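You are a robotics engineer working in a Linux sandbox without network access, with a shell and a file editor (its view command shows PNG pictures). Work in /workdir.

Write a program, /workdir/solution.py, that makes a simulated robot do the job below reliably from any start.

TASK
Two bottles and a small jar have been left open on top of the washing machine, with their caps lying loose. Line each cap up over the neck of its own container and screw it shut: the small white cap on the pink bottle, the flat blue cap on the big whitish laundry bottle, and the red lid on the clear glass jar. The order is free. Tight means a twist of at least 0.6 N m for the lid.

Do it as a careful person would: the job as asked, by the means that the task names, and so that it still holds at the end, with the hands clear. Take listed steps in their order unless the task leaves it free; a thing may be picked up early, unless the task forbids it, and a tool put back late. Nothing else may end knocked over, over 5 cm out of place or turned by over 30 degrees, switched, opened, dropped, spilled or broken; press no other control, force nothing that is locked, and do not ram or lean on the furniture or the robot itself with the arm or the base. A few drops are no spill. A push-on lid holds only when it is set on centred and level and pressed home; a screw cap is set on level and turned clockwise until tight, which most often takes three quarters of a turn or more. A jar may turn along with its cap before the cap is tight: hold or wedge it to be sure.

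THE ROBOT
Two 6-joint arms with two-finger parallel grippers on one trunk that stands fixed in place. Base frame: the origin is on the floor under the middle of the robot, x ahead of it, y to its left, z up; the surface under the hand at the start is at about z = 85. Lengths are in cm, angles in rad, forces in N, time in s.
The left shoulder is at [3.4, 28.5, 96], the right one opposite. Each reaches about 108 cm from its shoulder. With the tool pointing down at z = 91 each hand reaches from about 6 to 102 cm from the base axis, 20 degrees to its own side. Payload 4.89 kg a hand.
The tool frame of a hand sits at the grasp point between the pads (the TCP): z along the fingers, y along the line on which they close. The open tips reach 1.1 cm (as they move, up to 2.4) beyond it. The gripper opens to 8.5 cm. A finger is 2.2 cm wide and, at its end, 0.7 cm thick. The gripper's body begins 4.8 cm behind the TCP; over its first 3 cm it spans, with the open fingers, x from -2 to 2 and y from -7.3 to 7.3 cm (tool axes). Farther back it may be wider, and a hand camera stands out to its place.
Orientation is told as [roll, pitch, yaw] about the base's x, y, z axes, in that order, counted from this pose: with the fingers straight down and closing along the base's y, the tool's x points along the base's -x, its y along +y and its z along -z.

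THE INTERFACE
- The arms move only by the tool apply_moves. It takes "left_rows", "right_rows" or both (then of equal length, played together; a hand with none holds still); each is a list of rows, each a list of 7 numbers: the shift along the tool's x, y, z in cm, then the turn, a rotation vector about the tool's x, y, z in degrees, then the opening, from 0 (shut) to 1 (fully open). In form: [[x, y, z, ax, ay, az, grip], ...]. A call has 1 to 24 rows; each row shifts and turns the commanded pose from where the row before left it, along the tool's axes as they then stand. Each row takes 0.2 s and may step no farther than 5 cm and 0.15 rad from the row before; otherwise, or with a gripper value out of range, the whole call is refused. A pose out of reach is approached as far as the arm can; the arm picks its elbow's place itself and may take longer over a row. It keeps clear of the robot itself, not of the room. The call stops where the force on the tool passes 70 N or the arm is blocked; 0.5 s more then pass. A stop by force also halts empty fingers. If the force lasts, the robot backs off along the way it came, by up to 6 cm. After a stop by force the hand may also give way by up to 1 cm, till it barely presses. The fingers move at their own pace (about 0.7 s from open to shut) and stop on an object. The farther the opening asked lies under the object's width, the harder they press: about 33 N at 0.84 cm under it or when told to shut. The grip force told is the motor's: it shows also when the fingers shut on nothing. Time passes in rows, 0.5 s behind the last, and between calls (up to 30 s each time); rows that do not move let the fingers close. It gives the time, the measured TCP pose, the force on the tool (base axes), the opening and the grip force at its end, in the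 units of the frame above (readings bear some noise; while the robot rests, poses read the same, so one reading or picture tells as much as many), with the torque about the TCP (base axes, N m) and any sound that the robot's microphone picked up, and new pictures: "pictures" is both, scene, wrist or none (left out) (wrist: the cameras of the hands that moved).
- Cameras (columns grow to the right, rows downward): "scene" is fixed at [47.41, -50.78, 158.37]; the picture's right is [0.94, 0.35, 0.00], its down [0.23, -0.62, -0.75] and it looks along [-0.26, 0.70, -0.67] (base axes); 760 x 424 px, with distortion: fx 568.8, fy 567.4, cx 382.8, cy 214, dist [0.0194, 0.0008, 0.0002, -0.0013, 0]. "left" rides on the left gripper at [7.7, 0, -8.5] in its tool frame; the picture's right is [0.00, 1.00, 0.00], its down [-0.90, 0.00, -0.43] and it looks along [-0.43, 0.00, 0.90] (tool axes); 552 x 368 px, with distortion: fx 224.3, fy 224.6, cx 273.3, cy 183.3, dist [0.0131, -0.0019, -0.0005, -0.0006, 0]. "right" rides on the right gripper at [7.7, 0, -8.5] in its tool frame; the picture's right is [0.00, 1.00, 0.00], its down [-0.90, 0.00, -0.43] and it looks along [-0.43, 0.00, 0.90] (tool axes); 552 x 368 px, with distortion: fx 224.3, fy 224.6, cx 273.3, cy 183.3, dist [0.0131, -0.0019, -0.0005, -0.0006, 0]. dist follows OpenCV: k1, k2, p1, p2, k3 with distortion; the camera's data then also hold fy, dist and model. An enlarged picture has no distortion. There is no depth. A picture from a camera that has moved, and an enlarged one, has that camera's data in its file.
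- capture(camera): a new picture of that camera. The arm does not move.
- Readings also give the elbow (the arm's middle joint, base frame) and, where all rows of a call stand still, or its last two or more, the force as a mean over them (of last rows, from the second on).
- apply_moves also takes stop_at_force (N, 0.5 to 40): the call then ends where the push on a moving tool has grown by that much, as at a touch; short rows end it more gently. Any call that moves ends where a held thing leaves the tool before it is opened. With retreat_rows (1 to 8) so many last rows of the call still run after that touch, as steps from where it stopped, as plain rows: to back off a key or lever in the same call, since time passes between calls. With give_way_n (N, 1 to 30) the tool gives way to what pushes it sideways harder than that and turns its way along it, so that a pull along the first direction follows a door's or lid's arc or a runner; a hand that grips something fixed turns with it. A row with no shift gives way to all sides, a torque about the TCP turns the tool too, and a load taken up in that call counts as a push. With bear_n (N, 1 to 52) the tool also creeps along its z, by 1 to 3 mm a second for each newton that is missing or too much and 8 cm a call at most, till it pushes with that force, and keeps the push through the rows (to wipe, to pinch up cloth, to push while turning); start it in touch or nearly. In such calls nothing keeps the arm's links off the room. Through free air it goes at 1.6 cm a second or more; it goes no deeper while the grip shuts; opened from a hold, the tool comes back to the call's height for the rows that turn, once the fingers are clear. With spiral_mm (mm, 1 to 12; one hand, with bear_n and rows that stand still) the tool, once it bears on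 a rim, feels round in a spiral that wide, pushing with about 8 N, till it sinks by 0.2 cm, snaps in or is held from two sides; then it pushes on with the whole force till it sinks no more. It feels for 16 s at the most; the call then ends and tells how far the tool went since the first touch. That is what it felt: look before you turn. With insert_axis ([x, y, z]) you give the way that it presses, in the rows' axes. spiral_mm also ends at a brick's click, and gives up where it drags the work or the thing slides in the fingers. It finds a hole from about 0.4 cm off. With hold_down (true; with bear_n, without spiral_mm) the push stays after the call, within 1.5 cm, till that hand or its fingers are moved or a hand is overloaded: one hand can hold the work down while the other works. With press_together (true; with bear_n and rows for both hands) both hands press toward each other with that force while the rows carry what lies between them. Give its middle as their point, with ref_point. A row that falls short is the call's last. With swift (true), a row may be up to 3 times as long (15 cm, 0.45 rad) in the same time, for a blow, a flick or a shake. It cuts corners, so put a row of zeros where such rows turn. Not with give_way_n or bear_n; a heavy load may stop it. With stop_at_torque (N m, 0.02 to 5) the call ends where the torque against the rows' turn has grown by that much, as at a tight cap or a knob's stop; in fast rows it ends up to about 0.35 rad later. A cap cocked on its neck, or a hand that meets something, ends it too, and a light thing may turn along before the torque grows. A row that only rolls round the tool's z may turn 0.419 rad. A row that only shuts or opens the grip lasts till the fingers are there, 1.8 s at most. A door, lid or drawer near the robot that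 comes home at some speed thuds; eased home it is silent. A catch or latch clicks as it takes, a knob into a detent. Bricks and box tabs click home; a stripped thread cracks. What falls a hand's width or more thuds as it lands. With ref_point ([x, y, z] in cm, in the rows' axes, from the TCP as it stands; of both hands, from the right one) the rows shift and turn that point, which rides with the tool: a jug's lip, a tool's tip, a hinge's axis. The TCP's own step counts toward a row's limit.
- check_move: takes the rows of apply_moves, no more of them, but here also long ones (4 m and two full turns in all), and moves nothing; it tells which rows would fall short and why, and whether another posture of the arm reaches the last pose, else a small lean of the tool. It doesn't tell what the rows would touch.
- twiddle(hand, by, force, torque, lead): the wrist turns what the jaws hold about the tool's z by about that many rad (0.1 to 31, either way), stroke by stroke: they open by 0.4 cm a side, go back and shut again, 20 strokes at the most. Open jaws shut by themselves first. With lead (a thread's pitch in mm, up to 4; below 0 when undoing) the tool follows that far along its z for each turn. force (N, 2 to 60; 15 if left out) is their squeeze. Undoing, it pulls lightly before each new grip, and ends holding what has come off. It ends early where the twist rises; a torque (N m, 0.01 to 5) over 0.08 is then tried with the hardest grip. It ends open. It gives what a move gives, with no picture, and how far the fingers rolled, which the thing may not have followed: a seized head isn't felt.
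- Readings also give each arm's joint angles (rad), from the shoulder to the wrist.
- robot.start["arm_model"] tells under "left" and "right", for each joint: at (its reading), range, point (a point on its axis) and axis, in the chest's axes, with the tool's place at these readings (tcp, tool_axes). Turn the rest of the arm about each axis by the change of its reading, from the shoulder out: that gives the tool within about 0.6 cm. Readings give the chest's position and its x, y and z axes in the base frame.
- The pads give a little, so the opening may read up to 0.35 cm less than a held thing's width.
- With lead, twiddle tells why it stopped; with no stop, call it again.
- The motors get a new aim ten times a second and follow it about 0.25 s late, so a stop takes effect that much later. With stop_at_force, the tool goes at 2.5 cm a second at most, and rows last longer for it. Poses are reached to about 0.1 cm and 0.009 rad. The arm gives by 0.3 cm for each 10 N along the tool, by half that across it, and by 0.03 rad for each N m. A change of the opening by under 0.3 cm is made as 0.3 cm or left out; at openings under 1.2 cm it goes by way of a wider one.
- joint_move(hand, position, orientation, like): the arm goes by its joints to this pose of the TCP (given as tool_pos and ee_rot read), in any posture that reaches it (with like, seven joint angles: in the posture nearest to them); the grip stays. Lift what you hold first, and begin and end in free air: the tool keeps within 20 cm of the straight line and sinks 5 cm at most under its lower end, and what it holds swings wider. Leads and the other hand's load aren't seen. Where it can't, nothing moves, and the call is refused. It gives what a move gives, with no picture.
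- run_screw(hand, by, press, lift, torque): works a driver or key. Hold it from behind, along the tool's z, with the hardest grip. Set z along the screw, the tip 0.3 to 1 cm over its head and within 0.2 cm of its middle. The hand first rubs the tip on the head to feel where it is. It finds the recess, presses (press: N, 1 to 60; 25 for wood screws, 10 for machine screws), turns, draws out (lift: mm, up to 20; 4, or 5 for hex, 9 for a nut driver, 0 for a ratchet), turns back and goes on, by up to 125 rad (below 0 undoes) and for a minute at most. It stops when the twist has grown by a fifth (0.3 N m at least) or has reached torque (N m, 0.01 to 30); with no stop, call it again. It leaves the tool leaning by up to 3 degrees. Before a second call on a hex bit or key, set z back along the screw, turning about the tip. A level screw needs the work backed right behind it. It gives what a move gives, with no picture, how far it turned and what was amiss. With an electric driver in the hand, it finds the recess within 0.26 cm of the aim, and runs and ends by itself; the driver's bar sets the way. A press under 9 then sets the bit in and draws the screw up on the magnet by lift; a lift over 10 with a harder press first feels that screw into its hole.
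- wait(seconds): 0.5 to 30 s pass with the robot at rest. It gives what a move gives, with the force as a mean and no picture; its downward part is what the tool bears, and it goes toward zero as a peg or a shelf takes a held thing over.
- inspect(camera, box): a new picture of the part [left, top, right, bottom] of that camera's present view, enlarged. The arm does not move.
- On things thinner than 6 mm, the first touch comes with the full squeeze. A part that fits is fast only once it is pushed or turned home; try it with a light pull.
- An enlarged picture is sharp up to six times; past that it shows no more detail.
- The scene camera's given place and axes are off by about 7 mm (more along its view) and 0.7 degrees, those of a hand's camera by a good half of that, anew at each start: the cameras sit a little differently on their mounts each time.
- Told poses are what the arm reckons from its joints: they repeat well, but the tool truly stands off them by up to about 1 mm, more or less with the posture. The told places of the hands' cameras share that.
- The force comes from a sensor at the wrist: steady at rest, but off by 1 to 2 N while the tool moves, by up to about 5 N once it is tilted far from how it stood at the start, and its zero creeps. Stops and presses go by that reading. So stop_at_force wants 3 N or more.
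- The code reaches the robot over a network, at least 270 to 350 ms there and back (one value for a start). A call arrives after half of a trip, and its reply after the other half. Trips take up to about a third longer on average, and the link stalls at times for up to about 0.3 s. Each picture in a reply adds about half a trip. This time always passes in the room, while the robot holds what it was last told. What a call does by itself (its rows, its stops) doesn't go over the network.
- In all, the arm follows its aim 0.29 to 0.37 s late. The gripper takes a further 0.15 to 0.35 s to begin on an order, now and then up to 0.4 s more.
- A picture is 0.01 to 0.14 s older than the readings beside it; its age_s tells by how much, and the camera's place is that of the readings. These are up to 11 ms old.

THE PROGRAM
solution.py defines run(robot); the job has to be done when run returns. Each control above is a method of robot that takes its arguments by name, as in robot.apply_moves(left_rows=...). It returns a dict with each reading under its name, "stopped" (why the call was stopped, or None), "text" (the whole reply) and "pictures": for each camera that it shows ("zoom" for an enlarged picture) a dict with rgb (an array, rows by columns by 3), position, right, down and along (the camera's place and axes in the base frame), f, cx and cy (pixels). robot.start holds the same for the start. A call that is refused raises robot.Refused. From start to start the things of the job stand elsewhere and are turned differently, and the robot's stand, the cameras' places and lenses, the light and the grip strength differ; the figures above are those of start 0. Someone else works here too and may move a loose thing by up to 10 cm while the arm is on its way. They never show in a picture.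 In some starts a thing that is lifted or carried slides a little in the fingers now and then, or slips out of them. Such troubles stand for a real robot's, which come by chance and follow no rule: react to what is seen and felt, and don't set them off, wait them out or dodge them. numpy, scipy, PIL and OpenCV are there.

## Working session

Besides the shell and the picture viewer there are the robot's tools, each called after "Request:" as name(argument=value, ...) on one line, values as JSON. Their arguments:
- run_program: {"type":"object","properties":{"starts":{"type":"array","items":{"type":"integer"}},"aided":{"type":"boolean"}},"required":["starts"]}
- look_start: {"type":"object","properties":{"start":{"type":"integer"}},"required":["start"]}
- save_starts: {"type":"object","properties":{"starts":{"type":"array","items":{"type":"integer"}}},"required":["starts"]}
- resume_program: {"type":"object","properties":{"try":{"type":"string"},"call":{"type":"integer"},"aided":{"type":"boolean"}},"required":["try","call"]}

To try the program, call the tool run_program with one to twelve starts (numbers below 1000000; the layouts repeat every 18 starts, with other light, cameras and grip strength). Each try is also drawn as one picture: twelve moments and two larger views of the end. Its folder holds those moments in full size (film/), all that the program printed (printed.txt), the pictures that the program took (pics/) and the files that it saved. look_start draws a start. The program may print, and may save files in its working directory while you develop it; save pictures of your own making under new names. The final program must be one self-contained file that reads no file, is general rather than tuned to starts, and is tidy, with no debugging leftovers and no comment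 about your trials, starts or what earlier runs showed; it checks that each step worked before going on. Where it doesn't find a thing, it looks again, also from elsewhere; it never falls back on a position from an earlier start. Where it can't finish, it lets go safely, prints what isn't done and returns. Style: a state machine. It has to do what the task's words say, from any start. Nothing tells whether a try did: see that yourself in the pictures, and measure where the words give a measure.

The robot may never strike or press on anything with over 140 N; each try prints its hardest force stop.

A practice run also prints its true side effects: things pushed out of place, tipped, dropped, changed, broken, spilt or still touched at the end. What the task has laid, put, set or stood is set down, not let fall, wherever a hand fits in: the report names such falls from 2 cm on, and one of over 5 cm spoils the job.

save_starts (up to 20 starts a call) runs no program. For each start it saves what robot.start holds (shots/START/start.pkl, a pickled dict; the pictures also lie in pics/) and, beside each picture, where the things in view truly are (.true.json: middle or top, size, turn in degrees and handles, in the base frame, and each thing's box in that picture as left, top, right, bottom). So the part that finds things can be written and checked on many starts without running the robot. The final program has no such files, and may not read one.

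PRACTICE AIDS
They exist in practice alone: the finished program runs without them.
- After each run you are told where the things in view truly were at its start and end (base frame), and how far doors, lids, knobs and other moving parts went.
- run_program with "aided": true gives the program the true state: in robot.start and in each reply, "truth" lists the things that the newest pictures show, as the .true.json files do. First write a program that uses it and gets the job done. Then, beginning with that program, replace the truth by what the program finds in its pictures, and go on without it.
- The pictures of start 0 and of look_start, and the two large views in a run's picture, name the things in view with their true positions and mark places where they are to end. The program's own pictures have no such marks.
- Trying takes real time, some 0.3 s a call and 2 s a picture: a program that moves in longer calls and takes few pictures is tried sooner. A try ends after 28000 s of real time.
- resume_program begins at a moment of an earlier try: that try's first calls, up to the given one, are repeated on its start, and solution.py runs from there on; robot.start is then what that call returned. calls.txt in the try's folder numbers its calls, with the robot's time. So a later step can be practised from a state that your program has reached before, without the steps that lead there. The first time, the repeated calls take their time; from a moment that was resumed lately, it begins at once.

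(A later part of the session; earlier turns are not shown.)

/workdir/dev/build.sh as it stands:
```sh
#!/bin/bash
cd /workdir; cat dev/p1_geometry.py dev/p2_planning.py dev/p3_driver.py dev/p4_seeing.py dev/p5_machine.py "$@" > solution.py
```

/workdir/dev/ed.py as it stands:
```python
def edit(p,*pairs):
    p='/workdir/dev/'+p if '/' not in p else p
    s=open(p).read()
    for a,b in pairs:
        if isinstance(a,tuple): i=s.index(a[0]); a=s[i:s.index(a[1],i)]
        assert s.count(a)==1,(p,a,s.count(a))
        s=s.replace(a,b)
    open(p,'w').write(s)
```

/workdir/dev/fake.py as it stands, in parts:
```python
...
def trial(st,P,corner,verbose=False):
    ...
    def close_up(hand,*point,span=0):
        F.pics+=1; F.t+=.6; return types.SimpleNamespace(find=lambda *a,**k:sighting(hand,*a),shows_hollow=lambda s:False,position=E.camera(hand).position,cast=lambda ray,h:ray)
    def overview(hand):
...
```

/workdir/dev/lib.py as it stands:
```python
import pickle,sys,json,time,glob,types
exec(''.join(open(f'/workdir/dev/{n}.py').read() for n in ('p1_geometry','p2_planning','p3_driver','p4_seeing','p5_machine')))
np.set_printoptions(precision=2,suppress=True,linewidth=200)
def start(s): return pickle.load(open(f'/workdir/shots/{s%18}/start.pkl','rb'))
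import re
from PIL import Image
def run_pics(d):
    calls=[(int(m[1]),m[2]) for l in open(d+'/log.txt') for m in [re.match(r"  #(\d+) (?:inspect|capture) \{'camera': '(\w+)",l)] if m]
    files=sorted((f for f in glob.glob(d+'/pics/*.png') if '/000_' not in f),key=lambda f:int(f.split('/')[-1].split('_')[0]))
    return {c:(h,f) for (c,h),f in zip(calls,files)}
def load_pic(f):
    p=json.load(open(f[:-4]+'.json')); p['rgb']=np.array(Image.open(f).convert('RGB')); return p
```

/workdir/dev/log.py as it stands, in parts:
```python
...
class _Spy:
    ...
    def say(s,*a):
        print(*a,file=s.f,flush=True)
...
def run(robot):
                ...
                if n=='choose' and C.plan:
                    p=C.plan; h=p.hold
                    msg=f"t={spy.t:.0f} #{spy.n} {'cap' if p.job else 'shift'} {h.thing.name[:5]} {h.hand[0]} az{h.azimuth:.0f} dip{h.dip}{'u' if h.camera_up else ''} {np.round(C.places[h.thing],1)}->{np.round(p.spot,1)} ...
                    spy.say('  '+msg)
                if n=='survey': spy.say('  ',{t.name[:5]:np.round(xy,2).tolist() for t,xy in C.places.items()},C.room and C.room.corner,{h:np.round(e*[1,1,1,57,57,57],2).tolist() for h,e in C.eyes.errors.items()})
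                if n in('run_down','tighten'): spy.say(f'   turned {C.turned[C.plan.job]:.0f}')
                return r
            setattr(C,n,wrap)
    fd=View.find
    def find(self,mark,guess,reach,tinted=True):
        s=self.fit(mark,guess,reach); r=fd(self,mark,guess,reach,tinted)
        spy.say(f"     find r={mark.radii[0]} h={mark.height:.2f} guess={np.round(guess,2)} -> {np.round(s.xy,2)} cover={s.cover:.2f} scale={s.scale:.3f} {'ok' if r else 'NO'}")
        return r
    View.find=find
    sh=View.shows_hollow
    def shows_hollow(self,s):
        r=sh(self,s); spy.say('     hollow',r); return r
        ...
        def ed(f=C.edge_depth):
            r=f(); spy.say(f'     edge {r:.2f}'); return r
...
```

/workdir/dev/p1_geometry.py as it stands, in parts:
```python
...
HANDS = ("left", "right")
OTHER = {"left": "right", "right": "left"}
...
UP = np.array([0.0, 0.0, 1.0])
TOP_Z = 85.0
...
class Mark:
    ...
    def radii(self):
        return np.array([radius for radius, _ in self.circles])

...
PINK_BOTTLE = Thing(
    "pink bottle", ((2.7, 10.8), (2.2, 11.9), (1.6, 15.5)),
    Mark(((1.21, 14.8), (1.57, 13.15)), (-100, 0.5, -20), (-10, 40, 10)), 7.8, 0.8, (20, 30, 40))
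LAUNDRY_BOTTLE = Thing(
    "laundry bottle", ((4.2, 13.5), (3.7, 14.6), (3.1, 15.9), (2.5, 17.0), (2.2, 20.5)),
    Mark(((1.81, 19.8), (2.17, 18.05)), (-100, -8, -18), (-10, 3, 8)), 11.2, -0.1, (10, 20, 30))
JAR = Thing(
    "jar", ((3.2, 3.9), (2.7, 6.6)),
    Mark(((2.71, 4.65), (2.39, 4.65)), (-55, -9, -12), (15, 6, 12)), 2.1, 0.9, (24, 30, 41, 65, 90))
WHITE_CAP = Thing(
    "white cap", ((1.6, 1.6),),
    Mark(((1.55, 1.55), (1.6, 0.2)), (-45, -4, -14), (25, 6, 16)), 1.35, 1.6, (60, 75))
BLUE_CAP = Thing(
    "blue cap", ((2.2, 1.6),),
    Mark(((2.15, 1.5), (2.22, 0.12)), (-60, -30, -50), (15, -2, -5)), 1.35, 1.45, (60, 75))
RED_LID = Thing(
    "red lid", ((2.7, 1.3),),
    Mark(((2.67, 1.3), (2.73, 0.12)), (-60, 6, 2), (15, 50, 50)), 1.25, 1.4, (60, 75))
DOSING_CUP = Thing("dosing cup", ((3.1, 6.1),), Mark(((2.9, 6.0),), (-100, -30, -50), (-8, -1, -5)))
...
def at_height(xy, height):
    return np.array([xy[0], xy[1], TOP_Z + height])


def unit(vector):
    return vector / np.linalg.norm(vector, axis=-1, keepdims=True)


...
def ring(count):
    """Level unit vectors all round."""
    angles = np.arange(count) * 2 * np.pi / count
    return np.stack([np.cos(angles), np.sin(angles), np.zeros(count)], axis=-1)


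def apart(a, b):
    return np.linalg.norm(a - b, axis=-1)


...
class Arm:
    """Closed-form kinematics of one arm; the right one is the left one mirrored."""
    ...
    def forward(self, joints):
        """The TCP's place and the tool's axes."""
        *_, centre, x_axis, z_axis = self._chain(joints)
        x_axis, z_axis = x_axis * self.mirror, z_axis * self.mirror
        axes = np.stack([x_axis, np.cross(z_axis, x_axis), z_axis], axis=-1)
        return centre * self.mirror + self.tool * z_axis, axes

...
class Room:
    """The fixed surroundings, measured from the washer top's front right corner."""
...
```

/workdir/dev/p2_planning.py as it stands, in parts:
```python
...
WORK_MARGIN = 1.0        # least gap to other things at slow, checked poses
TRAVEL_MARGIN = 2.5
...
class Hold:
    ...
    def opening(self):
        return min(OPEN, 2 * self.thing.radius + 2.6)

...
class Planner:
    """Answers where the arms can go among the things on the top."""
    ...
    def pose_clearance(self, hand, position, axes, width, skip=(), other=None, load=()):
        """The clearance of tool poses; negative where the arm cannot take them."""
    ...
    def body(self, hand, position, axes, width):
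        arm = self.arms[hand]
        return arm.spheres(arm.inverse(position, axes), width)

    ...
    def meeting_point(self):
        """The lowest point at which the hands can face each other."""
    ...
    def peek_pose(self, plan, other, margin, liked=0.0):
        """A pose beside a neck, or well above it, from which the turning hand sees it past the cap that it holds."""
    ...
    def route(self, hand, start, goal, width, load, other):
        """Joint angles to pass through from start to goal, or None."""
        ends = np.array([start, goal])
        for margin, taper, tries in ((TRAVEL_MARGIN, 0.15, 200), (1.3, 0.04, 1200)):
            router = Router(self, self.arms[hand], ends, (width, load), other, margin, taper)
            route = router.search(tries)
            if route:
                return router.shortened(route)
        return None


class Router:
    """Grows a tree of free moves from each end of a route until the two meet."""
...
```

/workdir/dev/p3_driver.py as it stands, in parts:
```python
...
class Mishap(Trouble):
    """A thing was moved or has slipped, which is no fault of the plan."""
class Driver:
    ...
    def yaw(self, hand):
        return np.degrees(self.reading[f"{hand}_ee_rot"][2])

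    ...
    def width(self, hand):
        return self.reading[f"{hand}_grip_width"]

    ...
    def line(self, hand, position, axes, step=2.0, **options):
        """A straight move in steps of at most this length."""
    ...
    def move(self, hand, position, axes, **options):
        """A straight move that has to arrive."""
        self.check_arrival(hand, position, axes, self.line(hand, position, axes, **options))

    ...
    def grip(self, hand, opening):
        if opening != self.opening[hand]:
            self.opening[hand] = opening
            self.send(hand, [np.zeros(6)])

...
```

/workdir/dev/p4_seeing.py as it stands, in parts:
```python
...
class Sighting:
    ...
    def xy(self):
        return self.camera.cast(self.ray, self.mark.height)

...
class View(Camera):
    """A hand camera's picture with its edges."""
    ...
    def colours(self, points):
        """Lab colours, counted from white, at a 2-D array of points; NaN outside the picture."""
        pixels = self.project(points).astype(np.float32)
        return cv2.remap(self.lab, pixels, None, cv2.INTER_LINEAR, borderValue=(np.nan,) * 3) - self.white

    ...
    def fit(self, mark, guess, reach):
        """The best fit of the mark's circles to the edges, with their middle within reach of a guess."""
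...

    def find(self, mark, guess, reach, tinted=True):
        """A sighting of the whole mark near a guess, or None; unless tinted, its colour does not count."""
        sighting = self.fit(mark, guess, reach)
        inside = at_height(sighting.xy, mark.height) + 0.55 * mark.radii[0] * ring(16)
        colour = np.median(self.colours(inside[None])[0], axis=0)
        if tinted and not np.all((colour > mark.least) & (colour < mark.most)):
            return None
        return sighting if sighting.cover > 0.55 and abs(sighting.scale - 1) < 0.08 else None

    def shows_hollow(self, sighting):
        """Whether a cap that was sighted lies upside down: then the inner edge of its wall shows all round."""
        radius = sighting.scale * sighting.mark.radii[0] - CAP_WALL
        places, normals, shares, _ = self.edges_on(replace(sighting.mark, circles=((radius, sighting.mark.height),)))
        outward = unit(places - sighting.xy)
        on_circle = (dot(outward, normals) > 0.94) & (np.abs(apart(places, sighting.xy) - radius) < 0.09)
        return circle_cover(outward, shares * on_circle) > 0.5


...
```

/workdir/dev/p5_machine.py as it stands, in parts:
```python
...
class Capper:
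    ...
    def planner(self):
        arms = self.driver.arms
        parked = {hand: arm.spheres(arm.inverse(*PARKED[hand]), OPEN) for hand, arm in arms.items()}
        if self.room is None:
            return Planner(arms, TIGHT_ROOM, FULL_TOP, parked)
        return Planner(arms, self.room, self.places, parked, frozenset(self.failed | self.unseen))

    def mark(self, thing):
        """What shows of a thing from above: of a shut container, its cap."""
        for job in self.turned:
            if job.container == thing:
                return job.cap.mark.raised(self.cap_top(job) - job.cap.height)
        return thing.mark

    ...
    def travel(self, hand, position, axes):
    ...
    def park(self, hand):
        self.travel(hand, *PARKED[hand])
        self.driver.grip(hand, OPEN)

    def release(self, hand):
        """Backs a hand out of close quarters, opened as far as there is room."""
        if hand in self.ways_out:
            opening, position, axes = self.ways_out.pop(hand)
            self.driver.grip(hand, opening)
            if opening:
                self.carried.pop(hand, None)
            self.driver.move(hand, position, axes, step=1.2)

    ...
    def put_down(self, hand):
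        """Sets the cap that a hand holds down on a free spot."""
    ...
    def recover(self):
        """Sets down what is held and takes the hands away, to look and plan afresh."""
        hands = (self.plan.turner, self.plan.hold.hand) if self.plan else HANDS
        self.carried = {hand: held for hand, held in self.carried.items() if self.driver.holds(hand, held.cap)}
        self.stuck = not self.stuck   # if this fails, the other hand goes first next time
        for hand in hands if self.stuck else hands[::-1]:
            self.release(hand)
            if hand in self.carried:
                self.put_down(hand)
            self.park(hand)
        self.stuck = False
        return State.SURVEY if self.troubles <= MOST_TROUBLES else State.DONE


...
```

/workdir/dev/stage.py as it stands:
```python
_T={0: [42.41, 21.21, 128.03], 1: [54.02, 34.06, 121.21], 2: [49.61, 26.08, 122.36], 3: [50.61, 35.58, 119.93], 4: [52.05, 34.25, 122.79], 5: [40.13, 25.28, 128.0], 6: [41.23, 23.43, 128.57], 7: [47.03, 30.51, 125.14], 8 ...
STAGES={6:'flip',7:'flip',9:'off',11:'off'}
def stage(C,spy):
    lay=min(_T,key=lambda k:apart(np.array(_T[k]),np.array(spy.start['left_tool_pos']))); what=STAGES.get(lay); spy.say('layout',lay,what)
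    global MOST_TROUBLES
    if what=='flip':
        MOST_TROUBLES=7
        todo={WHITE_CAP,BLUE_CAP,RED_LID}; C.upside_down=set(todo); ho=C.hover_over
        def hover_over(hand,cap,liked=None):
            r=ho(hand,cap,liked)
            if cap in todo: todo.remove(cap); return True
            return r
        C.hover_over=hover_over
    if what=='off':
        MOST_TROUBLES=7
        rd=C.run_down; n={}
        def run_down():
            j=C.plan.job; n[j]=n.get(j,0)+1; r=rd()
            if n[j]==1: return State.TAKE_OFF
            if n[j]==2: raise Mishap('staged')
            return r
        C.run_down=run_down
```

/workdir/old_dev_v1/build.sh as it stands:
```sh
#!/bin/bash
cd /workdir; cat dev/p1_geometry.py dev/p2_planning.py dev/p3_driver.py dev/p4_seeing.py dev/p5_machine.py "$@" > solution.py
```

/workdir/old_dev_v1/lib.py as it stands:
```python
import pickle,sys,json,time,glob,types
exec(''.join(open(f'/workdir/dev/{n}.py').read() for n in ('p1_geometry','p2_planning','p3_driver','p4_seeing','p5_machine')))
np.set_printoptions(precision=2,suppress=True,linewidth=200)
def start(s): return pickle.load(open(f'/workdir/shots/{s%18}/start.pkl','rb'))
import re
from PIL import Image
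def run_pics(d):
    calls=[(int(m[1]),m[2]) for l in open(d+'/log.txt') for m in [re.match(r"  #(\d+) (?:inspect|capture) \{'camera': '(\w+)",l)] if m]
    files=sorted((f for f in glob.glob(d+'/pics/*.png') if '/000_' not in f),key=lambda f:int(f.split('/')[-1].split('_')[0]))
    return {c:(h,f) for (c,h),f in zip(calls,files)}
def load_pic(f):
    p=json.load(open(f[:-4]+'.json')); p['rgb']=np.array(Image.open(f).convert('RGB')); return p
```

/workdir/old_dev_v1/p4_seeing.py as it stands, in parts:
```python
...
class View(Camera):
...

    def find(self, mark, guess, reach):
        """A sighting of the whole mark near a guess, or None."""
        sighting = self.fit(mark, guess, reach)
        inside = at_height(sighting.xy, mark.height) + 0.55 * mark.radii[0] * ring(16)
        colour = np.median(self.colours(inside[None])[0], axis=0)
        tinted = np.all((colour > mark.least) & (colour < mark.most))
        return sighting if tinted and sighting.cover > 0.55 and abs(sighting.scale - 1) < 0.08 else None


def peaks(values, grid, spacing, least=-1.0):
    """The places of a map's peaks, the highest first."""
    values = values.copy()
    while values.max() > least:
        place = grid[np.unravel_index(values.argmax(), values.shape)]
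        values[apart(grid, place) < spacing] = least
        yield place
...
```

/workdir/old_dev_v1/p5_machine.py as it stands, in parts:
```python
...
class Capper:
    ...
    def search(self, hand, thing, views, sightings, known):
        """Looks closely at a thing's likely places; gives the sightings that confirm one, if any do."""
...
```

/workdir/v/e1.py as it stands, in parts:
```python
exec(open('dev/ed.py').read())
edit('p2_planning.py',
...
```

```bash
cd /workdir && python3 - <<'E'
exec(open('dev/ed.py').read())
edit('p1_geometry.py',("(-45, -4, -14), (25, 6, 16))","(-45, -4, -14), (60, 6, 16))"))
edit('p4_seeing.py',
(("    def find(self, mark, guess, reach, tinted=True):","    def shows_hollow("),'''    def find(self, mark, guess, reach):
        """A sighting of the mark, in its colour, near a guess; or None."""
        sighting = self.fit(mark, guess, reach)
        inside = at_height(sighting.xy, mark.height) + 0.55 * mark.radii[0] * ring(16)
        colour = np.median(self.colours(inside[None])[0], axis=0)
        tinted = np.all((colour > mark.least) & (colour < mark.most))
        return sighting if tinted and sighting.cover > 0.55 and abs(sighting.scale - 1) < 0.08 else None

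    def find_close(self, mark, guess, reach):
        """The same under the hand, which shades it: colour does not count, and right at the guess a faint one will do."""
        sighting = self.fit(mark, guess, reach)
        least_cover = 0.38 if apart(sighting.xy, guess) < 0.45 else 0.55
        return sighting if sighting.cover > least_cover and abs(sighting.scale - 1) < 0.08 else None

'''))
s=open('dev/p5_machine.py').read()
import re
s,n=re.subn(r"view\.find\((.*), tinted=False\)",r"view.find_close(\1)",s); print(n); open('dev/p5_machine.py','w').write(s)
edit('log.py',(("    fd=View.find","    sh=View"),'''    for nm in ('find','find_close'):
        def find(self,mark,guess,reach,fd=getattr(View,nm)):
            s=self.fit(mark,guess,reach); r=fd(self,mark,guess,reach)
            spy.say(f"     find r={mark.radii[0]} h={mark.height:.2f} guess={np.round(guess,2)} -> {np.round(s.xy,2)} cover={s.cover:.2f} scale={s.scale:.3f} {'ok' if r else 'NO'}")
            return r
        setattr(View,nm,find)
'''))
edit('fake.py',("find=lambda *a,**k:sighting(hand,*a),","find=lambda *a:sighting(hand,*a),find_close=lambda *a:sighting(hand,*a),"))
E
cat > /tmp/r.py <<'E'
exec(open('/workdir/dev/lib.py').read())
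TH={t.name:t for t in (PINK_BOTTLE,LAUNDRY_BOTTLE,JAR,WHITE_CAP,BLUE_CAP,RED_LID,DOSING_CUP)}
for f in sys.argv[1:]:
    corner,doubt,P,a,cur=pickle.load(open(f,'rb')); st=start(int(f.split('/')[-1].split('_')[0]))
    arms={h:Arm(h,st) for h in HANDS}; pl=Planner(arms,Room(corner,doubt),{TH[n]:xy for n,xy in P.items()},{})
    hand,s,g,w,load,other=a; p,ax=arms[hand].forward(s)
    print(f,corner,{n[:4]:xy.round(1).tolist() for n,xy in P.items()},hand,p,ax[:,2],ax[:,0],s,g,w)
    r=Router(pl,arms[hand],np.array([s,g]),(w,load),other,1.3,0.04); print(r.end_gaps.min(axis=1),r.end_gaps[0].argsort()[:6],np.sort(r.end_gaps[0])[:6])
    for k in range(3):
        t=time.time(); print(r.search(5000) is not None,round(time.time()-t,1),flush=True)
E
OMP_NUM_THREADS=1 python3 /tmp/r.py v/routes/36_let_go_928_False.pkl;  ls -lt v/routes | head -12
```

```text
3
v/routes/36_let_go_928_False.pkl [ 26 -23] {'laun': [52.1, -1.2], 'pink': [49.1, 12.8], 'jar': [63.6, 3.8], 'whit': [32.6, 0.6], 'red ': [31.6, -12.4], 'dosi': [70.0, -13.0]} left [56.59  4.73 98.9 ] [-0.57 -0.75 -0.34] [-0.21 -0.27  0.94] [0.09 0.61 1.37 1.   0.65 0.49] [ 0.02 -0.31  1.48  1.22  1.5  -1.02] 8.5
[1.89 2.5 ] [16 88 15 74 89 75] [1.89 1.97 2.03 2.12 2.83 2.99]
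True 1.7
True 9.5
True 3.5
total 56
-rw-r--r-- 1 agent agent 4275 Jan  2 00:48 36_recover_932_False.pkl
-rw-r--r-- 1 agent agent 4274 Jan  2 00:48 36_let_go_928_False.pkl
-rw-r--r-- 1 agent agent 4295 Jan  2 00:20 7_hold_252_True.pkl
-rw-r--r-- 1 agent agent 4183 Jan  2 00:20 0_let_go_217_True.pkl
-rw-r--r-- 1 agent agent 4180 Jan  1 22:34 0_hold_877_True.pkl
-rw-r--r-- 1 agent agent 4295 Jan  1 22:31 7_hold_710_False.pkl
-rw-r--r-- 1 agent agent 4183 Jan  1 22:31 0_let_go_675_True.pkl
```

```bash
cd /workdir && sed -i 's/(1.3, 0.04, 1200)/(1.3, 0.04, 5000)/' dev/p2_planning.py && for d in runs/023*; do echo $d; grep -E "stop_at_torque': 0.78" $d/log.txt | sed -E 's/\{.*\} p=\[[^]]*\]//' | cut -c1-200; done; cat > /tmp/m.py <<'E'
exec(open('/workdir/dev/lib.py').read())
st=start(0); arms={h:Arm(h,st) for h in HANDS}
for c in ((26,-18),(26,-23),(26,-13),(31,-13),(31,-23)):
    for P in ({},{LAUNDRY_BOTTLE:np.array([47.,-3]),PINK_BOTTLE:np.array([45.,15])}):
        pl=Planner(arms,Room(np.array(c,float)),P,{}); print(c,pl.meeting_point())
E
python3 /tmp/m.py
```

```text
runs/023_start14
  #115 t=192.9 l n=24  yaw=126 F=[0.3, -0.1, 1.2] T=[0.09, 0.06, -0.1] w=4.32 STOP stopped in row 5 (left hand): the torque grew by the amount asked; the
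  #189 t=348.1 r n=24  yaw=-154 F=[0.5, 0.1, -0.4] T=[0.0, -0.07, -0.17] w=3.17 STOP stopped in row 6 (right hand): the torque grew by the amount asked; th
  #295 t=548.8 r n=20  yaw=124 F=[-1.6, 0.1, 1.3] T=[-0.1, -0.07, 0.04] w=5.38 STOP stopped in row 9 (right hand): the torque grew by the amount asked; th
runs/023_start26
  #120 t=188.1 l n=24  yaw=117 F=[-0.3, 0.6, -0.6] T=[-0.04, -0.01, 0.0] w=4.35 STOP stopped in row 5 (left hand): the torque grew by the amount asked; the
  #190 t=324.6 r n=24  yaw=-169 F=[0.3, -0.4, 1.2] T=[-0.03, 0.09, 0.16] w=3.15 STOP stopped in row 5 (right hand): the torque grew by the amount asked; th
  #429 t=755.5 r n=20  yaw=80 F=[0.0, -0.5, 0.0] T=[-0.01, 0.09, 0.02] w=5.36 STOP stopped in row 8 (right hand): the torque grew by the amount asked; th
runs/023_start28
  #107 t=167.6 l n=24  yaw=125 F=[-0.4, 0.4, 0.9] T=[0.04, -0.06, -0.15] w=4.36 STOP stopped in row 5 (left hand): the torque grew by the amount asked; the
  #192 t=331.2 r n=20  yaw=150 F=[0.7, 1.4, 0.0] T=[0.02, 0.15, -0.22] w=3.12 STOP stopped in row 10 (right hand): the torque grew by the amount asked; t
  #367 t=619.5 r n=20  yaw=87 F=[0.2, 1.5, 1.0] T=[-0.06, 0.02, -0.46] w=5.43 STOP stopped in row 8 (right hand): the torque grew by the amount asked; th
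runs/023_start30
  #103 t=163.0 l n=24  yaw=133 F=[-0.3, 0.3, 0.1] T=[-0.04, 0.0, -0.03] w=4.31 STOP stopped in row 5 (left hand): the torque grew by the amount asked; the
  #234 t=424.3 r n=24  yaw=-164 F=[-2.2, -0.1, 0.4] T=[-0.01, 0.0, -0.36] w=3.12 STOP stopped in row 10 (right hand): the torque grew by the amount asked; t
  #363 t=667.8 r n=20  yaw=49 F=[-1.7, -1.5, 1.3] T=[-0.05, -0.13, -0.55] w=5.37 STOP stopped in row 9 (right hand): the torque grew by the amount asked; th
runs/023_start33
  #104 t=160.1 r n=24  yaw=179 F=[-0.2, 0.4, -0.4] T=[-0.06, -0.05, -0.02] w=4.32 STOP stopped in row 4 (right hand): the torque grew by the amount asked; th
  #172 t=305.4 r n=24  yaw=-162 F=[-0.1, 0.6, 0.9] T=[-0.08, -0.08, 0.0] w=3.07 STOP stopped in row 8 (right hand): the torque grew by the amount asked; th
  #243 t=443.8 r n=20  yaw=41 F=[0.5, 0.7, 1.7] T=[-0.19, -0.1, -0.37] w=5.41 STOP stopped in row 9 (right hand): the torque grew by the amount asked; th
runs/023_start7
  #116 t=178.2 r n=24  yaw=-174 F=[-0.1, -0.9, 0.8] T=[0.05, -0.03, 0.01] w=4.32 STOP stopped in row 5 (right hand): the torque grew by the amount asked; th
  #185 t=321.3 r n=24  yaw=-175 F=[0.3, -0.6, 1.5] T=[0.01, -0.01, -0.07] w=3.09 STOP stopped in row 10 (right hand): the torque grew by the amount asked; t
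  #314 t=568.5 r n=20  yaw=43 F=[-0.1, 0.4, 1.5] T=[0.02, -0.05, 0.06] w=5.41 STOP stopped in row 8 (right hand): the torque grew by the amount asked; th
(26, -18) [ 44.  -8. 114.]
(26, -18) [ 44.  -8. 114.]
(26, -23) [ 44. -16. 114.]
(26, -23) [ 44. -16. 114.]
(26, -13) [ 44.  -8. 114.]
(26, -13) [ 44.  -8. 114.]
(31, -13) [ 44.  -8. 114.]
(31, -13) [ 44.  -8. 114.]
(31, -23) [ 44. -16. 114.]
(31, -23) [ 44. -16. 114.]
```

```bash
cd /workdir && cat > dev/moved.py <<'E'
import sys,re,numpy as np
for d in sys.argv[1:]:
    T={};calls=[];st=''
    try: L=open(d+'/log.txt').read().split('\n')
    except: continue
    for i,l in enumerate(L):
        if re.match(r'^[A-Z_]+$',l.strip()) and l[0]!=' ': st=l.strip()
        m=re.match(r"\s+#(\d+) t=([\d.]+) (\w) n=(\d+).* p=\[(.*?)\]",l)
        if m: calls.append((m[1],m[3],np.array(eval(m[5]))))
        m=re.match(r"\s+truth (\w+) \[(.*?)\]",l)
        if m:
            c=np.array(eval(m[2])); o=T.get(m[1]); T[m[1]]=c
            if o is not None and np.linalg.norm((c-o)[:2])>2.5 and abs(c[2]-o[2])<0.1 and st in('HOLD','FETCH','SURVEY') :
                print(d[5:],st,m[1],o,c,[(n,h,p.round().tolist(),round(float(np.linalg.norm(p-o)),1),round(float(np.linalg.norm(p-c)),1)) for n,h,p in calls[-3:]])
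E
python3 dev/moved.py runs/0*
```

```text
016_start1 HOLD jar [46.4 15.7 88. ] [45. 25. 88.] [('209', 'r', [52.0, -11.0, 115.0], 38.8, 45.9), ('210', 'r', [50.0, 14.0, 98.0], 10.5, 15.5), ('211', 'r', [49.0, 12.0, 96.0], 9.5, 15.8)]
016_start2 HOLD jar [39.1 10.  88. ] [40.2 15.4 88. ] [('278', 'l', [40.0, 26.0, 128.0], 43.1, 41.3), ('288', 'l', [46.0, 11.0, 98.0], 11.9, 12.2), ('289', 'l', [46.0, 13.0, 95.0], 10.5, 9.7)]
016_start2 HOLD jar [40.2 15.4 88. ] [34.1 15.1 88. ] [('290', 'l', [47.0, 12.0, 91.0], 8.0, 13.5), ('293', 'l', [47.0, 12.0, 91.0], 7.9, 13.4), ('294', 'l', [40.0, 10.0, 87.0], 5.3, 7.5)]
016_start3 HOLD jar [42.2 10.8 88.1] [40.4  5.2 88. ] [('240', 'l', [48.0, 22.0, 109.0], 25.0, 28.5), ('241', 'l', [49.0, 20.0, 97.0], 14.6, 19.3), ('242', 'l', [49.0, 15.0, 91.0], 8.5, 13.3)]
017_start11 HOLD jar [60.6  2.7 88. ] [56.8  6.8 88. ] [('370', 'l', [40.0, 26.0, 128.0], 50.6, 47.4), ('380', 'l', [49.0, 6.0, 97.0], 15.1, 12.0), ('381', 'l', [58.0, 9.0, 94.0], 9.1, 6.4)]
017_start6 HOLD jar [34.1 11.3 88. ] [36.2 12.9 88. ] [('562', 'l', [42.0, 6.0, 128.0], 41.1, 41.0), ('565', 'l', [40.0, 26.0, 128.0], 42.9, 42.2), ('566', 'l', [37.0, 16.0, 96.0], 10.0, 8.9)]
023_start26 HOLD jar [65.  -1.1 88. ] [61.7 -5.9 88. ] [('333', 'r', [56.0, -8.0, 101.0], 17.3, 14.5), ('334', 'r', [58.0, -7.0, 99.0], 14.2, 11.7), ('335', 'r', [64.0, -5.0, 95.0], 8.4, 7.8)]
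023_start28 HOLD jar [61.5 11.1 88. ] [66.3  8.9 88. ] [('231', 'r', [34.0, 16.0, 130.0], 50.6, 53.6), ('235', 'r', [36.0, -30.0, 122.0], 59.1, 59.9), ('236', 'l', [58.0, 10.0, 95.0], 8.2, 11.1)]
023_start28 HOLD jar [66.3  8.9 88. ] [70.5  7.  88. ] [('231', 'r', [34.0, 16.0, 130.0], 53.6, 56.5), ('235', 'r', [36.0, -30.0, 122.0], 59.9, 61.0), ('236', 'l', [58.0, 10.0, 95.0], 11.1, 14.8)]
023_start30 HOLD jar [57.1 19.7 88. ] [62.4 13.2 88. ] [('247', 'l', [40.0, 26.0, 128.0], 44.0, 47.6), ('259', 'l', [56.0, 30.0, 96.0], 12.8, 19.2), ('260', 'l', [59.0, 27.0, 94.0], 9.5, 15.1)]
```

```bash
cd /workdir && ls runs/011_start1 runs/023_start14; grep -n -i "slip\|left the tool\|thud" runs/0*/log.txt runs/0*/printed.txt 2>/dev/null | cut -c1-260 | head; python3 - <<'E'
exec(open('dev/ed.py').read())
edit('p5_machine.py',
("    def release(self, hand):",'''    def rise(self, hand):
        """Lifts a hand straight up as far as there is room, since a thing may have been moved next to it."""
        driver = self.driver
        position, axes = driver.position(hand), driver.axes(hand)
        way = position + np.arange(0.0, TOP_Z + 25.0 - position[2], 1.0)[:, None] * UP
        gaps = self.planner().pose_clearance(hand, way, axes, driver.width(hand), other=driver.body(OTHER[hand]))
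        free = way[np.logical_and.accumulate(gaps >= np.clip(gaps[:1] - 0.1, 0.3, TRAVEL_MARGIN))]
        if len(free) > 1:
            driver.move(hand, free[-1], axes)

    def release(self, hand):'''),
("""                self.put_down(hand)
            self.park(hand)
""","""                self.put_down(hand)
            self.rise(hand)
            self.park(hand)
"""))
E
```

```text
runs/011_start1:
calls.txt
film
film.png
log.txt
pics
printed.txt
solution.py

runs/023_start14:
calls.txt
film
film.png
log.txt
pics
printed.txt
solution.py
runs/011_start1/log.txt:167:  #91 t=126.2 l n=1  p=[28.24, 36.1, 124.07] yaw=-30 F=[0.2, -0.1, 0.4] T=[0.04, 0.04, -0.02] w=8.52 ['heard: thud']
runs/011_start1/log.txt:253:  #140 t=213.6 l n=1  p=[27.93, 35.91, 124.03] yaw=-30 F=[1.0, 0.4, 0.5] T=[-0.02, 0.16, -0.06] w=8.52 ['heard: thud, thud, thud']
runs/011_start1/log.txt:370:  #216 t=352.3 r n=24  p=[38.5, 12.74, 100.39] yaw=167 F=[-0.1, 0.4, 0.0] T=[-0.03, -0.03, 0.0] w=0.76 STOP stopped in row 18 (right hand): the held thing left the tool; the comm ['heard: thud']
runs/011_start1/log.txt:371:  !! Trouble('the right hand did not get to its place (stopped in row 18 (right hand): the held thing left the tool; the commanded pose is now the measured one)')
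runs/011_start1/log.txt:815:  #476 t=742.3 r n=1  p=[27.9, -26.01, 123.99] yaw=35 F=[-0.6, 0.5, -0.7] T=[-0.03, -0.16, -0.06] w=8.52 ['heard: thud', 'hardest press of base, trunk or arm so far: 65 N', 'stops so far: 2']
runs/017_start14/log.txt:175:  #95 t=149.4 l n=1  p=[53.43, 2.29, 106.45] yaw=-124 F=[0.1, -0.7, 0.0] T=[0.11, 0.02, 0.0] w=5.7 ['heard: thud']
runs/017_start14/log.txt:177:  #96 t=155.3 l n=24  p=[53.03, 1.78, 106.65] yaw=54 F=[-0.3, -0.1, 0.1] T=[0.03, -0.02, 0.01] w=5.7 ['heard: thud, thud']
runs/007_start5/printed.txt:22:twiddle t=106.2 l p=[50.93, -2.28, 108.71] yaw=-128.2 F=[0.5, -0.2, 0.1] T=[0.02, 0.07, 0.0] w=0.0 g=28.4 STOP the grip shut on nothing ['heard: thud', 'fingers rolled: 0.716', 'strokes: 1', 'stopped: the grip shut on nothing'] l
runs/011_start1/printed.txt:7:set_on: the right hand did not get to its place (stopped in row 18 (right hand): the held thing left the tool; the commanded pose is now the measured one)
```

```bash
cd /workdir && python3 - <<'E'
exec(open('dev/ed.py').read())
edit('stage.py',("STAGES={6:'flip',7:'flip',9:'off',11:'off'}","STAGES={6:'flip',0:'drop',1:'drop',2:'toss',3:'toss'}"),
("    if what=='off':","""    if what in('drop','toss'):
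        MOST_TROUBLES=8
        seen=set(); lu=C.line_up; fr=C.feel_rim
        def line_up():
            j=C.plan.job; h=C.plan.turner; d=C.driver
            if j in seen: return lu()
            seen.add(j)
            pose=C.planner().peek_pose(C.plan,d.body(OTHER[h]),WORK_MARGIN/3,d.yaw(h))
            if what=='drop': C.travel(h,*pose)
            else:
                w=unit(np.append((pose[0]-d.position(h))[:2],0))
                d.line(h,d.position(h)+8*UP,d.axes(h)); d.opening[h]=2*j.cap.radius+1; d.line(h,d.position(h)+3*w+4*UP,d.axes(h),step=1.2)
            d.grip(h,2*j.cap.radius+1); spy.wait(seconds=3)
            raise Mishap('staged drop')
        C.line_up=line_up
    if what=='off':"""))
E
dev/build.sh dev/log.py dev/stage.py; OMP_NUM_THREADS=1 python3 dev/fake.py 36 5
```

```text
36 3 t=711 calls=307 pics=127 worst=(1.15, 'line_up') off=0.1 cpu=76 cal5455445 n=10
5 3 t=412 calls=167 pics=71 worst=(1.12, 'tighten') off=0.1 cpu=8 cal3365545 n=3
```

Request:
run_program(starts=[18,19,20,21,24], aided=true)

```text
start 18: the program ran to its end; ended at 609 s after 352 calls; force stops 0; side effects: none; picture: runs/024_start18/film.png
truly, at the start (base frame, cm): polish remover bottle middle [50.0, 19.9, 92.4], turned -157.0 degrees; laundry liquid bottle middle [52.6, -1.9, 94.9], turned -78.0 degrees; blend jar middle [47.3, 8.6, 88.0], turned -21.0 degrees; fabric rinse bottle middle [67.4, 30.8, 141.2], turned -91.0 degrees; fabric rinse bottle middle [67.3, 41.6, 141.2], turned -91.0 degrees; hand towel middle [61.5, 58.3, 115.2], its own corners [[51.1, 57.0, 103.3], [72.0, 56.3, 104.3], [70.9, 60.2, 103.7], [50.6, 58.9, 104.8]], 8% lying open; wash powder box middle [67.9, 12.9, 140.5], turned -89.0 degrees; stain soak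 bottle middle [66.7, -22.8, 139.7], turned -82.0 degrees; wash powder box middle [67.9, -5.6, 140.5], turned -89.0 degrees; stain soak bottle middle [66.9, -32.8, 139.7], turned -85.0 degrees; lid middle [29.7, -10.0, 85.6], turned -90.0 degrees; lid middle [30.7, 18.0, 85.8], turned -90.0 degrees; lid middle [30.7, 3.0, 85.8], turned -90.0 degrees; stain soak bottle middle [66.5, -43.6, 139.7], turned -79.0 degrees
truly, at the end (base frame, cm): polish remover bottle middle [50.1, 19.9, 92.4], turned -159.0 degrees; laundry liquid bottle middle [52.7, -1.9, 94.9], turned -76.0 degrees; blend jar middle [47.4, 8.6, 88.0], turned -20.0 degrees; fabric rinse bottle middle [67.4, 30.8, 141.2], turned -91.0 degrees; lid middle [50.1, 19.9, 99.3], turned -9.0 degrees; wash powder box middle [67.9, 12.9, 140.5], turned -89.0 degrees; fabric rinse bottle middle [67.3, 41.6, 141.2], turned -91.0 degrees; stain soak bottle middle [66.9, -32.8, 139.7], turned -85.0 degrees; stain soak bottle middle [66.7, -22.8, 139.7], turned -82.0 degrees; lid middle [52.7, -1.9, 104.4], turned 28.0 degrees; stain soak bottle middle [66.5, -43.6, 139.7], turned -79.0 degrees; hand towel middle [61.5, 58.3, 115.2], its own corners [[51.1, 57.0, 103.3], [72.0, 56.3, 104.3], [70.9, 60.2, 103.7], [50.6, 58.9, 104.8]], 8% lying open; lid middle [47.4, 8.6, 90.7], turned -1.0 degrees; used towel middle [49.1, -49.1, 85.3], its own corners [[32.2, -34.7, 85.3], [34.6, -64.8, 85.4], [65.0, -63.0, 85.3], [62.5, -32.8, 85.4]], 100% lying open; wash powder box middle [67.9, -5.6, 140.5], turned -89.0 degrees
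truly, parts that move: washing machine soap drawer slides from 0 (shut) to 200 (open) mm: 0 at the start, 0 to 0 on the way, 0 at the end; washing machine program dial turns from 0 (shut) to 315 (open) degrees: 0 at the start, 0 to 0 on the way, 0 at the end; washing machine power button slides from 0 (shut) to 2 (open) mm: -0 at the start, -0 to -0 on the way, -0 at the end; washing machine start button slides from 0 (shut) to 2 (open) mm: -0 at the start, -0 to -0 on the way, -0 at the end; tumble dryer water tank slides from 0 (shut) to 200 (open) mm: 0 at the start, 0 to 0 on the way, 0 at the end; washing machine door turns from 0 (shut) to 130 (open) degrees: 0 at the start, 0 to 0 on the way, 0 at the end; tumble dryer program dial turns from 0 (shut) to 315 (open) degrees: 0 at the start, 0 to 0 on the way, 0 at the end
hold: the jar is not where it was
end t=605 calls=352 [259, 273, 272]

start 19: the program ran to its end; ended at 1197 s after 648 calls; force stops 0; side effects: none; picture: runs/024_start19/film.png
truly, at the start (base frame, cm): polish remover bottle middle [64.0, 22.5, 92.4], turned 71.0 degrees; laundry liquid bottle middle [49.1, -5.4, 94.9], turned 18.0 degrees; blend jar middle [63.2, 9.5, 88.0], turned 126.0 degrees; fabric rinse bottle middle [67.4, 30.8, 141.2], turned -91.0 degrees; wash powder box middle [67.9, 12.9, 140.5], turned -89.0 degrees; wash powder box middle [67.9, -5.6, 140.5], turned -89.0 degrees; stain soak bottle middle [66.7, -22.8, 139.7], turned -82.0 degrees; hand towel middle [61.5, 58.3, 115.2], its own corners [[51.1, 57.0, 103.3], [72.0, 56.3, 104.3], [70.9, 60.2, 103.7], [50.6, 58.9, 104.8]], 8% lying open; lid middle [38.0, 20.9, 85.8], turned -90.0 degrees; lid middle [37.0, -7.1, 85.6], turned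 -90.0 degrees; lid middle [38.0, 5.9, 85.8], turned -90.0 degrees
truly, at the end (base frame, cm): polish remover bottle middle [63.9, 22.4, 92.4], turned 60.0 degrees; laundry liquid bottle middle [49.4, -5.7, 94.9], turned 13.0 degrees; blend jar middle [63.5, 9.7, 88.0], turned 118.0 degrees; fabric rinse bottle middle [67.4, 30.8, 141.2], turned -91.0 degrees; lid middle [49.4, -5.7, 104.4], turned 13.0 degrees; wash powder box middle [67.9, 12.9, 140.5], turned -89.0 degrees; stain soak bottle middle [66.7, -22.8, 139.7], turned -82.0 degrees; lid middle [63.9, 22.4, 99.3], turned -16.0 degrees; hand towel middle [61.5, 58.3, 115.2], its own corners [[51.1, 57.0, 103.3], [72.0, 56.3, 104.3], [70.9, 60.2, 103.7], [50.6, 58.9, 104.8]], 8% lying open; used towel middle [49.1, -49.1, 85.3], its own corners [[32.2, -34.7, 85.3], [34.6, -64.8, 85.4], [65.0, -63.0, 85.3], [62.5, -32.8, 85.4]], 100% lying open; wash powder box middle [67.9, -5.6, 140.5], turned -89.0 degrees
truly, parts that move: washing machine program dial turns from 0 (shut) to 315 (open) degrees: 0 at the start, 0 to 0 on the way, 0 at the end; washing machine soap drawer slides from 0 (shut) to 200 (open) mm: 0 at the start, 0 to 0 on the way, 0 at the end; tumble dryer water tank slides from 0 (shut) to 200 (open) mm: 0 at the start, 0 to 0 on the way, 0 at the end
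line_up: staged drop
line_up: staged drop
fetch: the white cap lies upside down
line_up: staged drop
fetch: the red lid lies upside down
end t=1197 calls=648 [258, 273, 271]

start 20: the program ran to its end; ended at 710 s after 396 calls; force stops 0; side effects: none; picture: runs/024_start20/film.png
truly, at the start (base frame, cm): polish remover bottle middle [61.5, 22.8, 92.4], turned -166.0 degrees; laundry liquid bottle middle [55.5, 0.1, 94.9], turned 180.0 degrees; blend jar middle [61.9, 10.0, 88.0], turned -165.0 degrees; fabric rinse bottle middle [67.4, 30.8, 141.2], turned -91.0 degrees; fabric rinse bottle middle [67.3, 41.6, 141.2], turned -91.0 degrees; wash powder box middle [67.9, -5.6, 140.5], turned -89.0 degrees; stain soak bottle middle [66.7, -22.8, 139.7], turned -82.0 degrees; hand towel middle [61.5, 58.3, 115.2], its own corners [[51.1, 57.0, 103.3], [72.0, 56.3, 104.3], [70.9, 60.2, 103.7], [50.6, 58.9, 104.8]], 8% lying open; lid middle [47.3, -10.0, 85.6], turned -90.0 degrees; wash powder box middle [67.9, 12.9, 140.5], turned -89.0 degrees; lid middle [48.3, 3.0, 85.8], turned -90.0 degrees; stain soak bottle middle [66.9, -32.8, 139.7], turned -85.0 degrees; dosing cup middle [70.0, -8.0, 88.0], turned -90.0 degrees; lid middle [48.3, 18.0, 85.8], turned -90.0 degrees; washing machine plug middle [83.8, -12.0, 97.0], turned -90.0 degrees
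truly, at the end (base frame, cm): polish remover bottle middle [61.4, 22.9, 92.4], turned -172.0 degrees; laundry liquid bottle middle [54.9, 0.3, 94.9], turned -172.0 degrees; blend jar middle [61.7, 10.0, 88.0], turned -175.0 degrees; fabric rinse bottle middle [67.4, 30.8, 141.2], turned -91.0 degrees; wash powder box middle [67.9, 12.9, 140.5], turned -89.0 degrees; fabric rinse bottle middle [67.3, 41.6, 141.2], turned -91.0 degrees; stain soak bottle middle [66.9, -32.8, 139.7], turned -85.0 degrees; stain soak bottle middle [66.7, -22.8, 139.7], turned -82.0 degrees; lid middle [61.4, 22.9, 99.3], turned -1.0 degrees; lid middle [54.9, 0.3, 104.4], turned -75.0 degrees; hand towel middle [61.5, 58.3, 115.2], its own corners [[51.1, 57.0, 103.3], [72.0, 56.3, 104.3], [70.9, 60.2, 103.7], [50.6, 58.9, 104.8]], 8% lying open; used towel middle [49.1, -49.1, 85.3], its own corners [[32.2, -34.7, 85.3], [34.6, -64.8, 85.4], [65.0, -63.0, 85.3], [62.5, -32.8, 85.4]], 100% lying open; wash powder box middle [67.9, -5.6, 140.5], turned -89.0 degrees
truly, parts that move: washing machine program dial turns from 0 (shut) to 315 (open) degrees: 0 at the start, 0 to 0 on the way, 0 at the end; washing machine soap drawer slides from 0 (shut) to 200 (open) mm: 0 at the start, 0 to 0 on the way, 0 at the end; tumble dryer water tank slides from 0 (shut) to 200 (open) mm: 0 at the start, 0 to 0 on the way, 0 at the end
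let_go: the left hand did not get to its place (it fell short)
end t=705 calls=396 [260, 274, 274]

start 21: the program ran to its end; ended at 724 s after 406 calls; force stops 0; side effects: none; picture: runs/024_start21/film.png
truly, at the start (base frame, cm): polish remover bottle middle [50.1, 18.6, 92.4], turned -158.0 degrees; laundry liquid bottle middle [60.7, 4.7, 94.9], turned 177.0 degrees; blend jar middle [59.1, 16.8, 88.0], turned -71.0 degrees; fabric rinse bottle middle [67.3, 36.6, 141.2], turned -91.0 degrees; hand towel middle [61.5, 53.3, 115.2], its own corners [[51.1, 52.0, 103.3], [72.0, 51.3, 104.3], [70.9, 55.2, 103.7], [50.6, 53.9, 104.8]], 8% lying open; wash powder box middle [67.9, -10.6, 140.5], turned -89.0 degrees; wash powder box middle [67.9, 7.9, 140.5], turned -89.0 degrees; lid middle [37.0, -11.2, 85.6], turned -90.0 degrees; lid middle [38.0, 1.8, 85.8], turned -90.0 degrees; lid middle [38.0, 16.8, 85.8], turned -90.0 degrees
truly, at the end (base frame, cm): polish remover bottle middle [50.2, 18.7, 92.4], turned -156.0 degrees; laundry liquid bottle middle [60.7, 4.8, 94.9], turned 180.0 degrees; blend jar middle [59.0, 16.7, 88.0], turned -78.0 degrees; lid middle [50.2, 18.7, 99.3], turned 2.0 degrees; wash powder box middle [67.9, 7.9, 140.5], turned -89.0 degrees; hand towel middle [61.5, 53.3, 115.2], its own corners [[51.1, 52.0, 103.3], [72.0, 51.3, 104.3], [70.9, 55.2, 103.7], [50.6, 53.9, 104.8]], 8% lying open; lid middle [60.7, 4.8, 104.4], turned -39.0 degrees; wash powder box middle [67.9, -10.6, 140.5], turned -89.0 degrees; lid middle [59.0, 16.7, 90.7], turned -7.0 degrees
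truly, parts that move: washing machine soap drawer slides from 0 (shut) to 200 (open) mm: 0 at the start, 0 to 0 on the way, 0 at the end; washing machine start button slides from 0 (shut) to 2 (open) mm: -0 at the start, -0 to -0 on the way, -0 at the end; washing machine program dial turns from 0 (shut) to 315 (open) degrees: 0 at the start, 0 to 0 on the way, 0 at the end; tumble dryer water tank slides from 0 (shut) to 200 (open) mm: 0 at the start, 0 to 0 on the way, 0 at the end
end t=720 calls=406 [259, 272, 276]

start 24: the program ran to its end; ended at 544 s after 298 calls; force stops 0; side effects: none; picture: runs/024_start24/film.png
truly, at the start (base frame, cm): polish remover bottle middle [49.9, 26.8, 92.4], turned 146.0 degrees; laundry liquid bottle middle [59.4, -0.2, 94.9], turned 78.0 degrees; blend jar middle [52.2, 11.3, 88.0], turned 43.0 degrees; fabric rinse bottle middle [67.4, 30.8, 141.2], turned -91.0 degrees; wash powder box middle [67.9, -5.6, 140.5], turned -89.0 degrees; wash powder box middle [67.9, 12.9, 140.5], turned -89.0 degrees; lid middle [38.0, -1.8, 85.8], turned -90.0 degrees; lid middle [37.0, -14.8, 85.6], turned -90.0 degrees; hand towel middle [61.5, 58.3, 115.2], its own corners [[51.1, 57.0, 103.3], [72.0, 56.3, 104.3], [70.9, 60.2, 103.7], [50.6, 58.9, 104.8]], 8% lying open; lid middle [38.0, 13.2, 85.8], turned -90.0 degrees
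truly, at the end (base frame, cm): polish remover bottle middle [49.9, 26.6, 92.4], turned 144.0 degrees; laundry liquid bottle middle [59.4, -0.1, 94.9], turned 78.0 degrees; blend jar middle [52.3, 11.3, 88.0], turned 42.0 degrees; lid middle [49.9, 26.6, 99.3], turned -3.0 degrees; wash powder box middle [67.9, 12.9, 140.5], turned -89.0 degrees; lid middle [59.4, -0.1, 104.4], turned -47.0 degrees; hand towel middle [61.5, 58.3, 115.2], its own corners [[51.1, 57.0, 103.3], [72.0, 56.3, 104.3], [70.9, 60.2, 103.7], [50.6, 58.9, 104.8]], 8% lying open; lid middle [52.3, 11.3, 90.7], turned -1.0 degrees; used towel middle [49.1, -49.1, 85.3], its own corners [[32.2, -34.7, 85.3], [34.6, -64.8, 85.4], [65.0, -63.0, 85.3], [62.5, -32.8, 85.4]], 100% lying open; wash powder box middle [67.9, -5.6, 140.5], turned -89.0 degrees
truly, parts that move: washing machine start button slides from 0 (shut) to 2 (open) mm: -0 at the start, -0 to -0 on the way, -0 at the end; tumble dryer water tank slides from 0 (shut) to 200 (open) mm: 0 at the start, 0 to 0 on the way, 0 at the end; washing machine power button slides from 0 (shut) to 2 (open) mm: -0 at the start, -0 to -0 on the way, -0 at the end; washing machine program dial turns from 0 (shut) to 315 (open) degrees: 0 at the start, 0 to 0 on the way, 0 at the end; washing machine soap drawer slides from 0 (shut) to 200 (open) mm: 0 at the start, 0 to 0 on the way, 0 at the end; tumble dryer program dial turns from 0 (shut) to 315 (open) degrees: 0 at the start, 0 to 0 on the way, 0 at the end
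end t=544 calls=298 [260, 275, 272]
```

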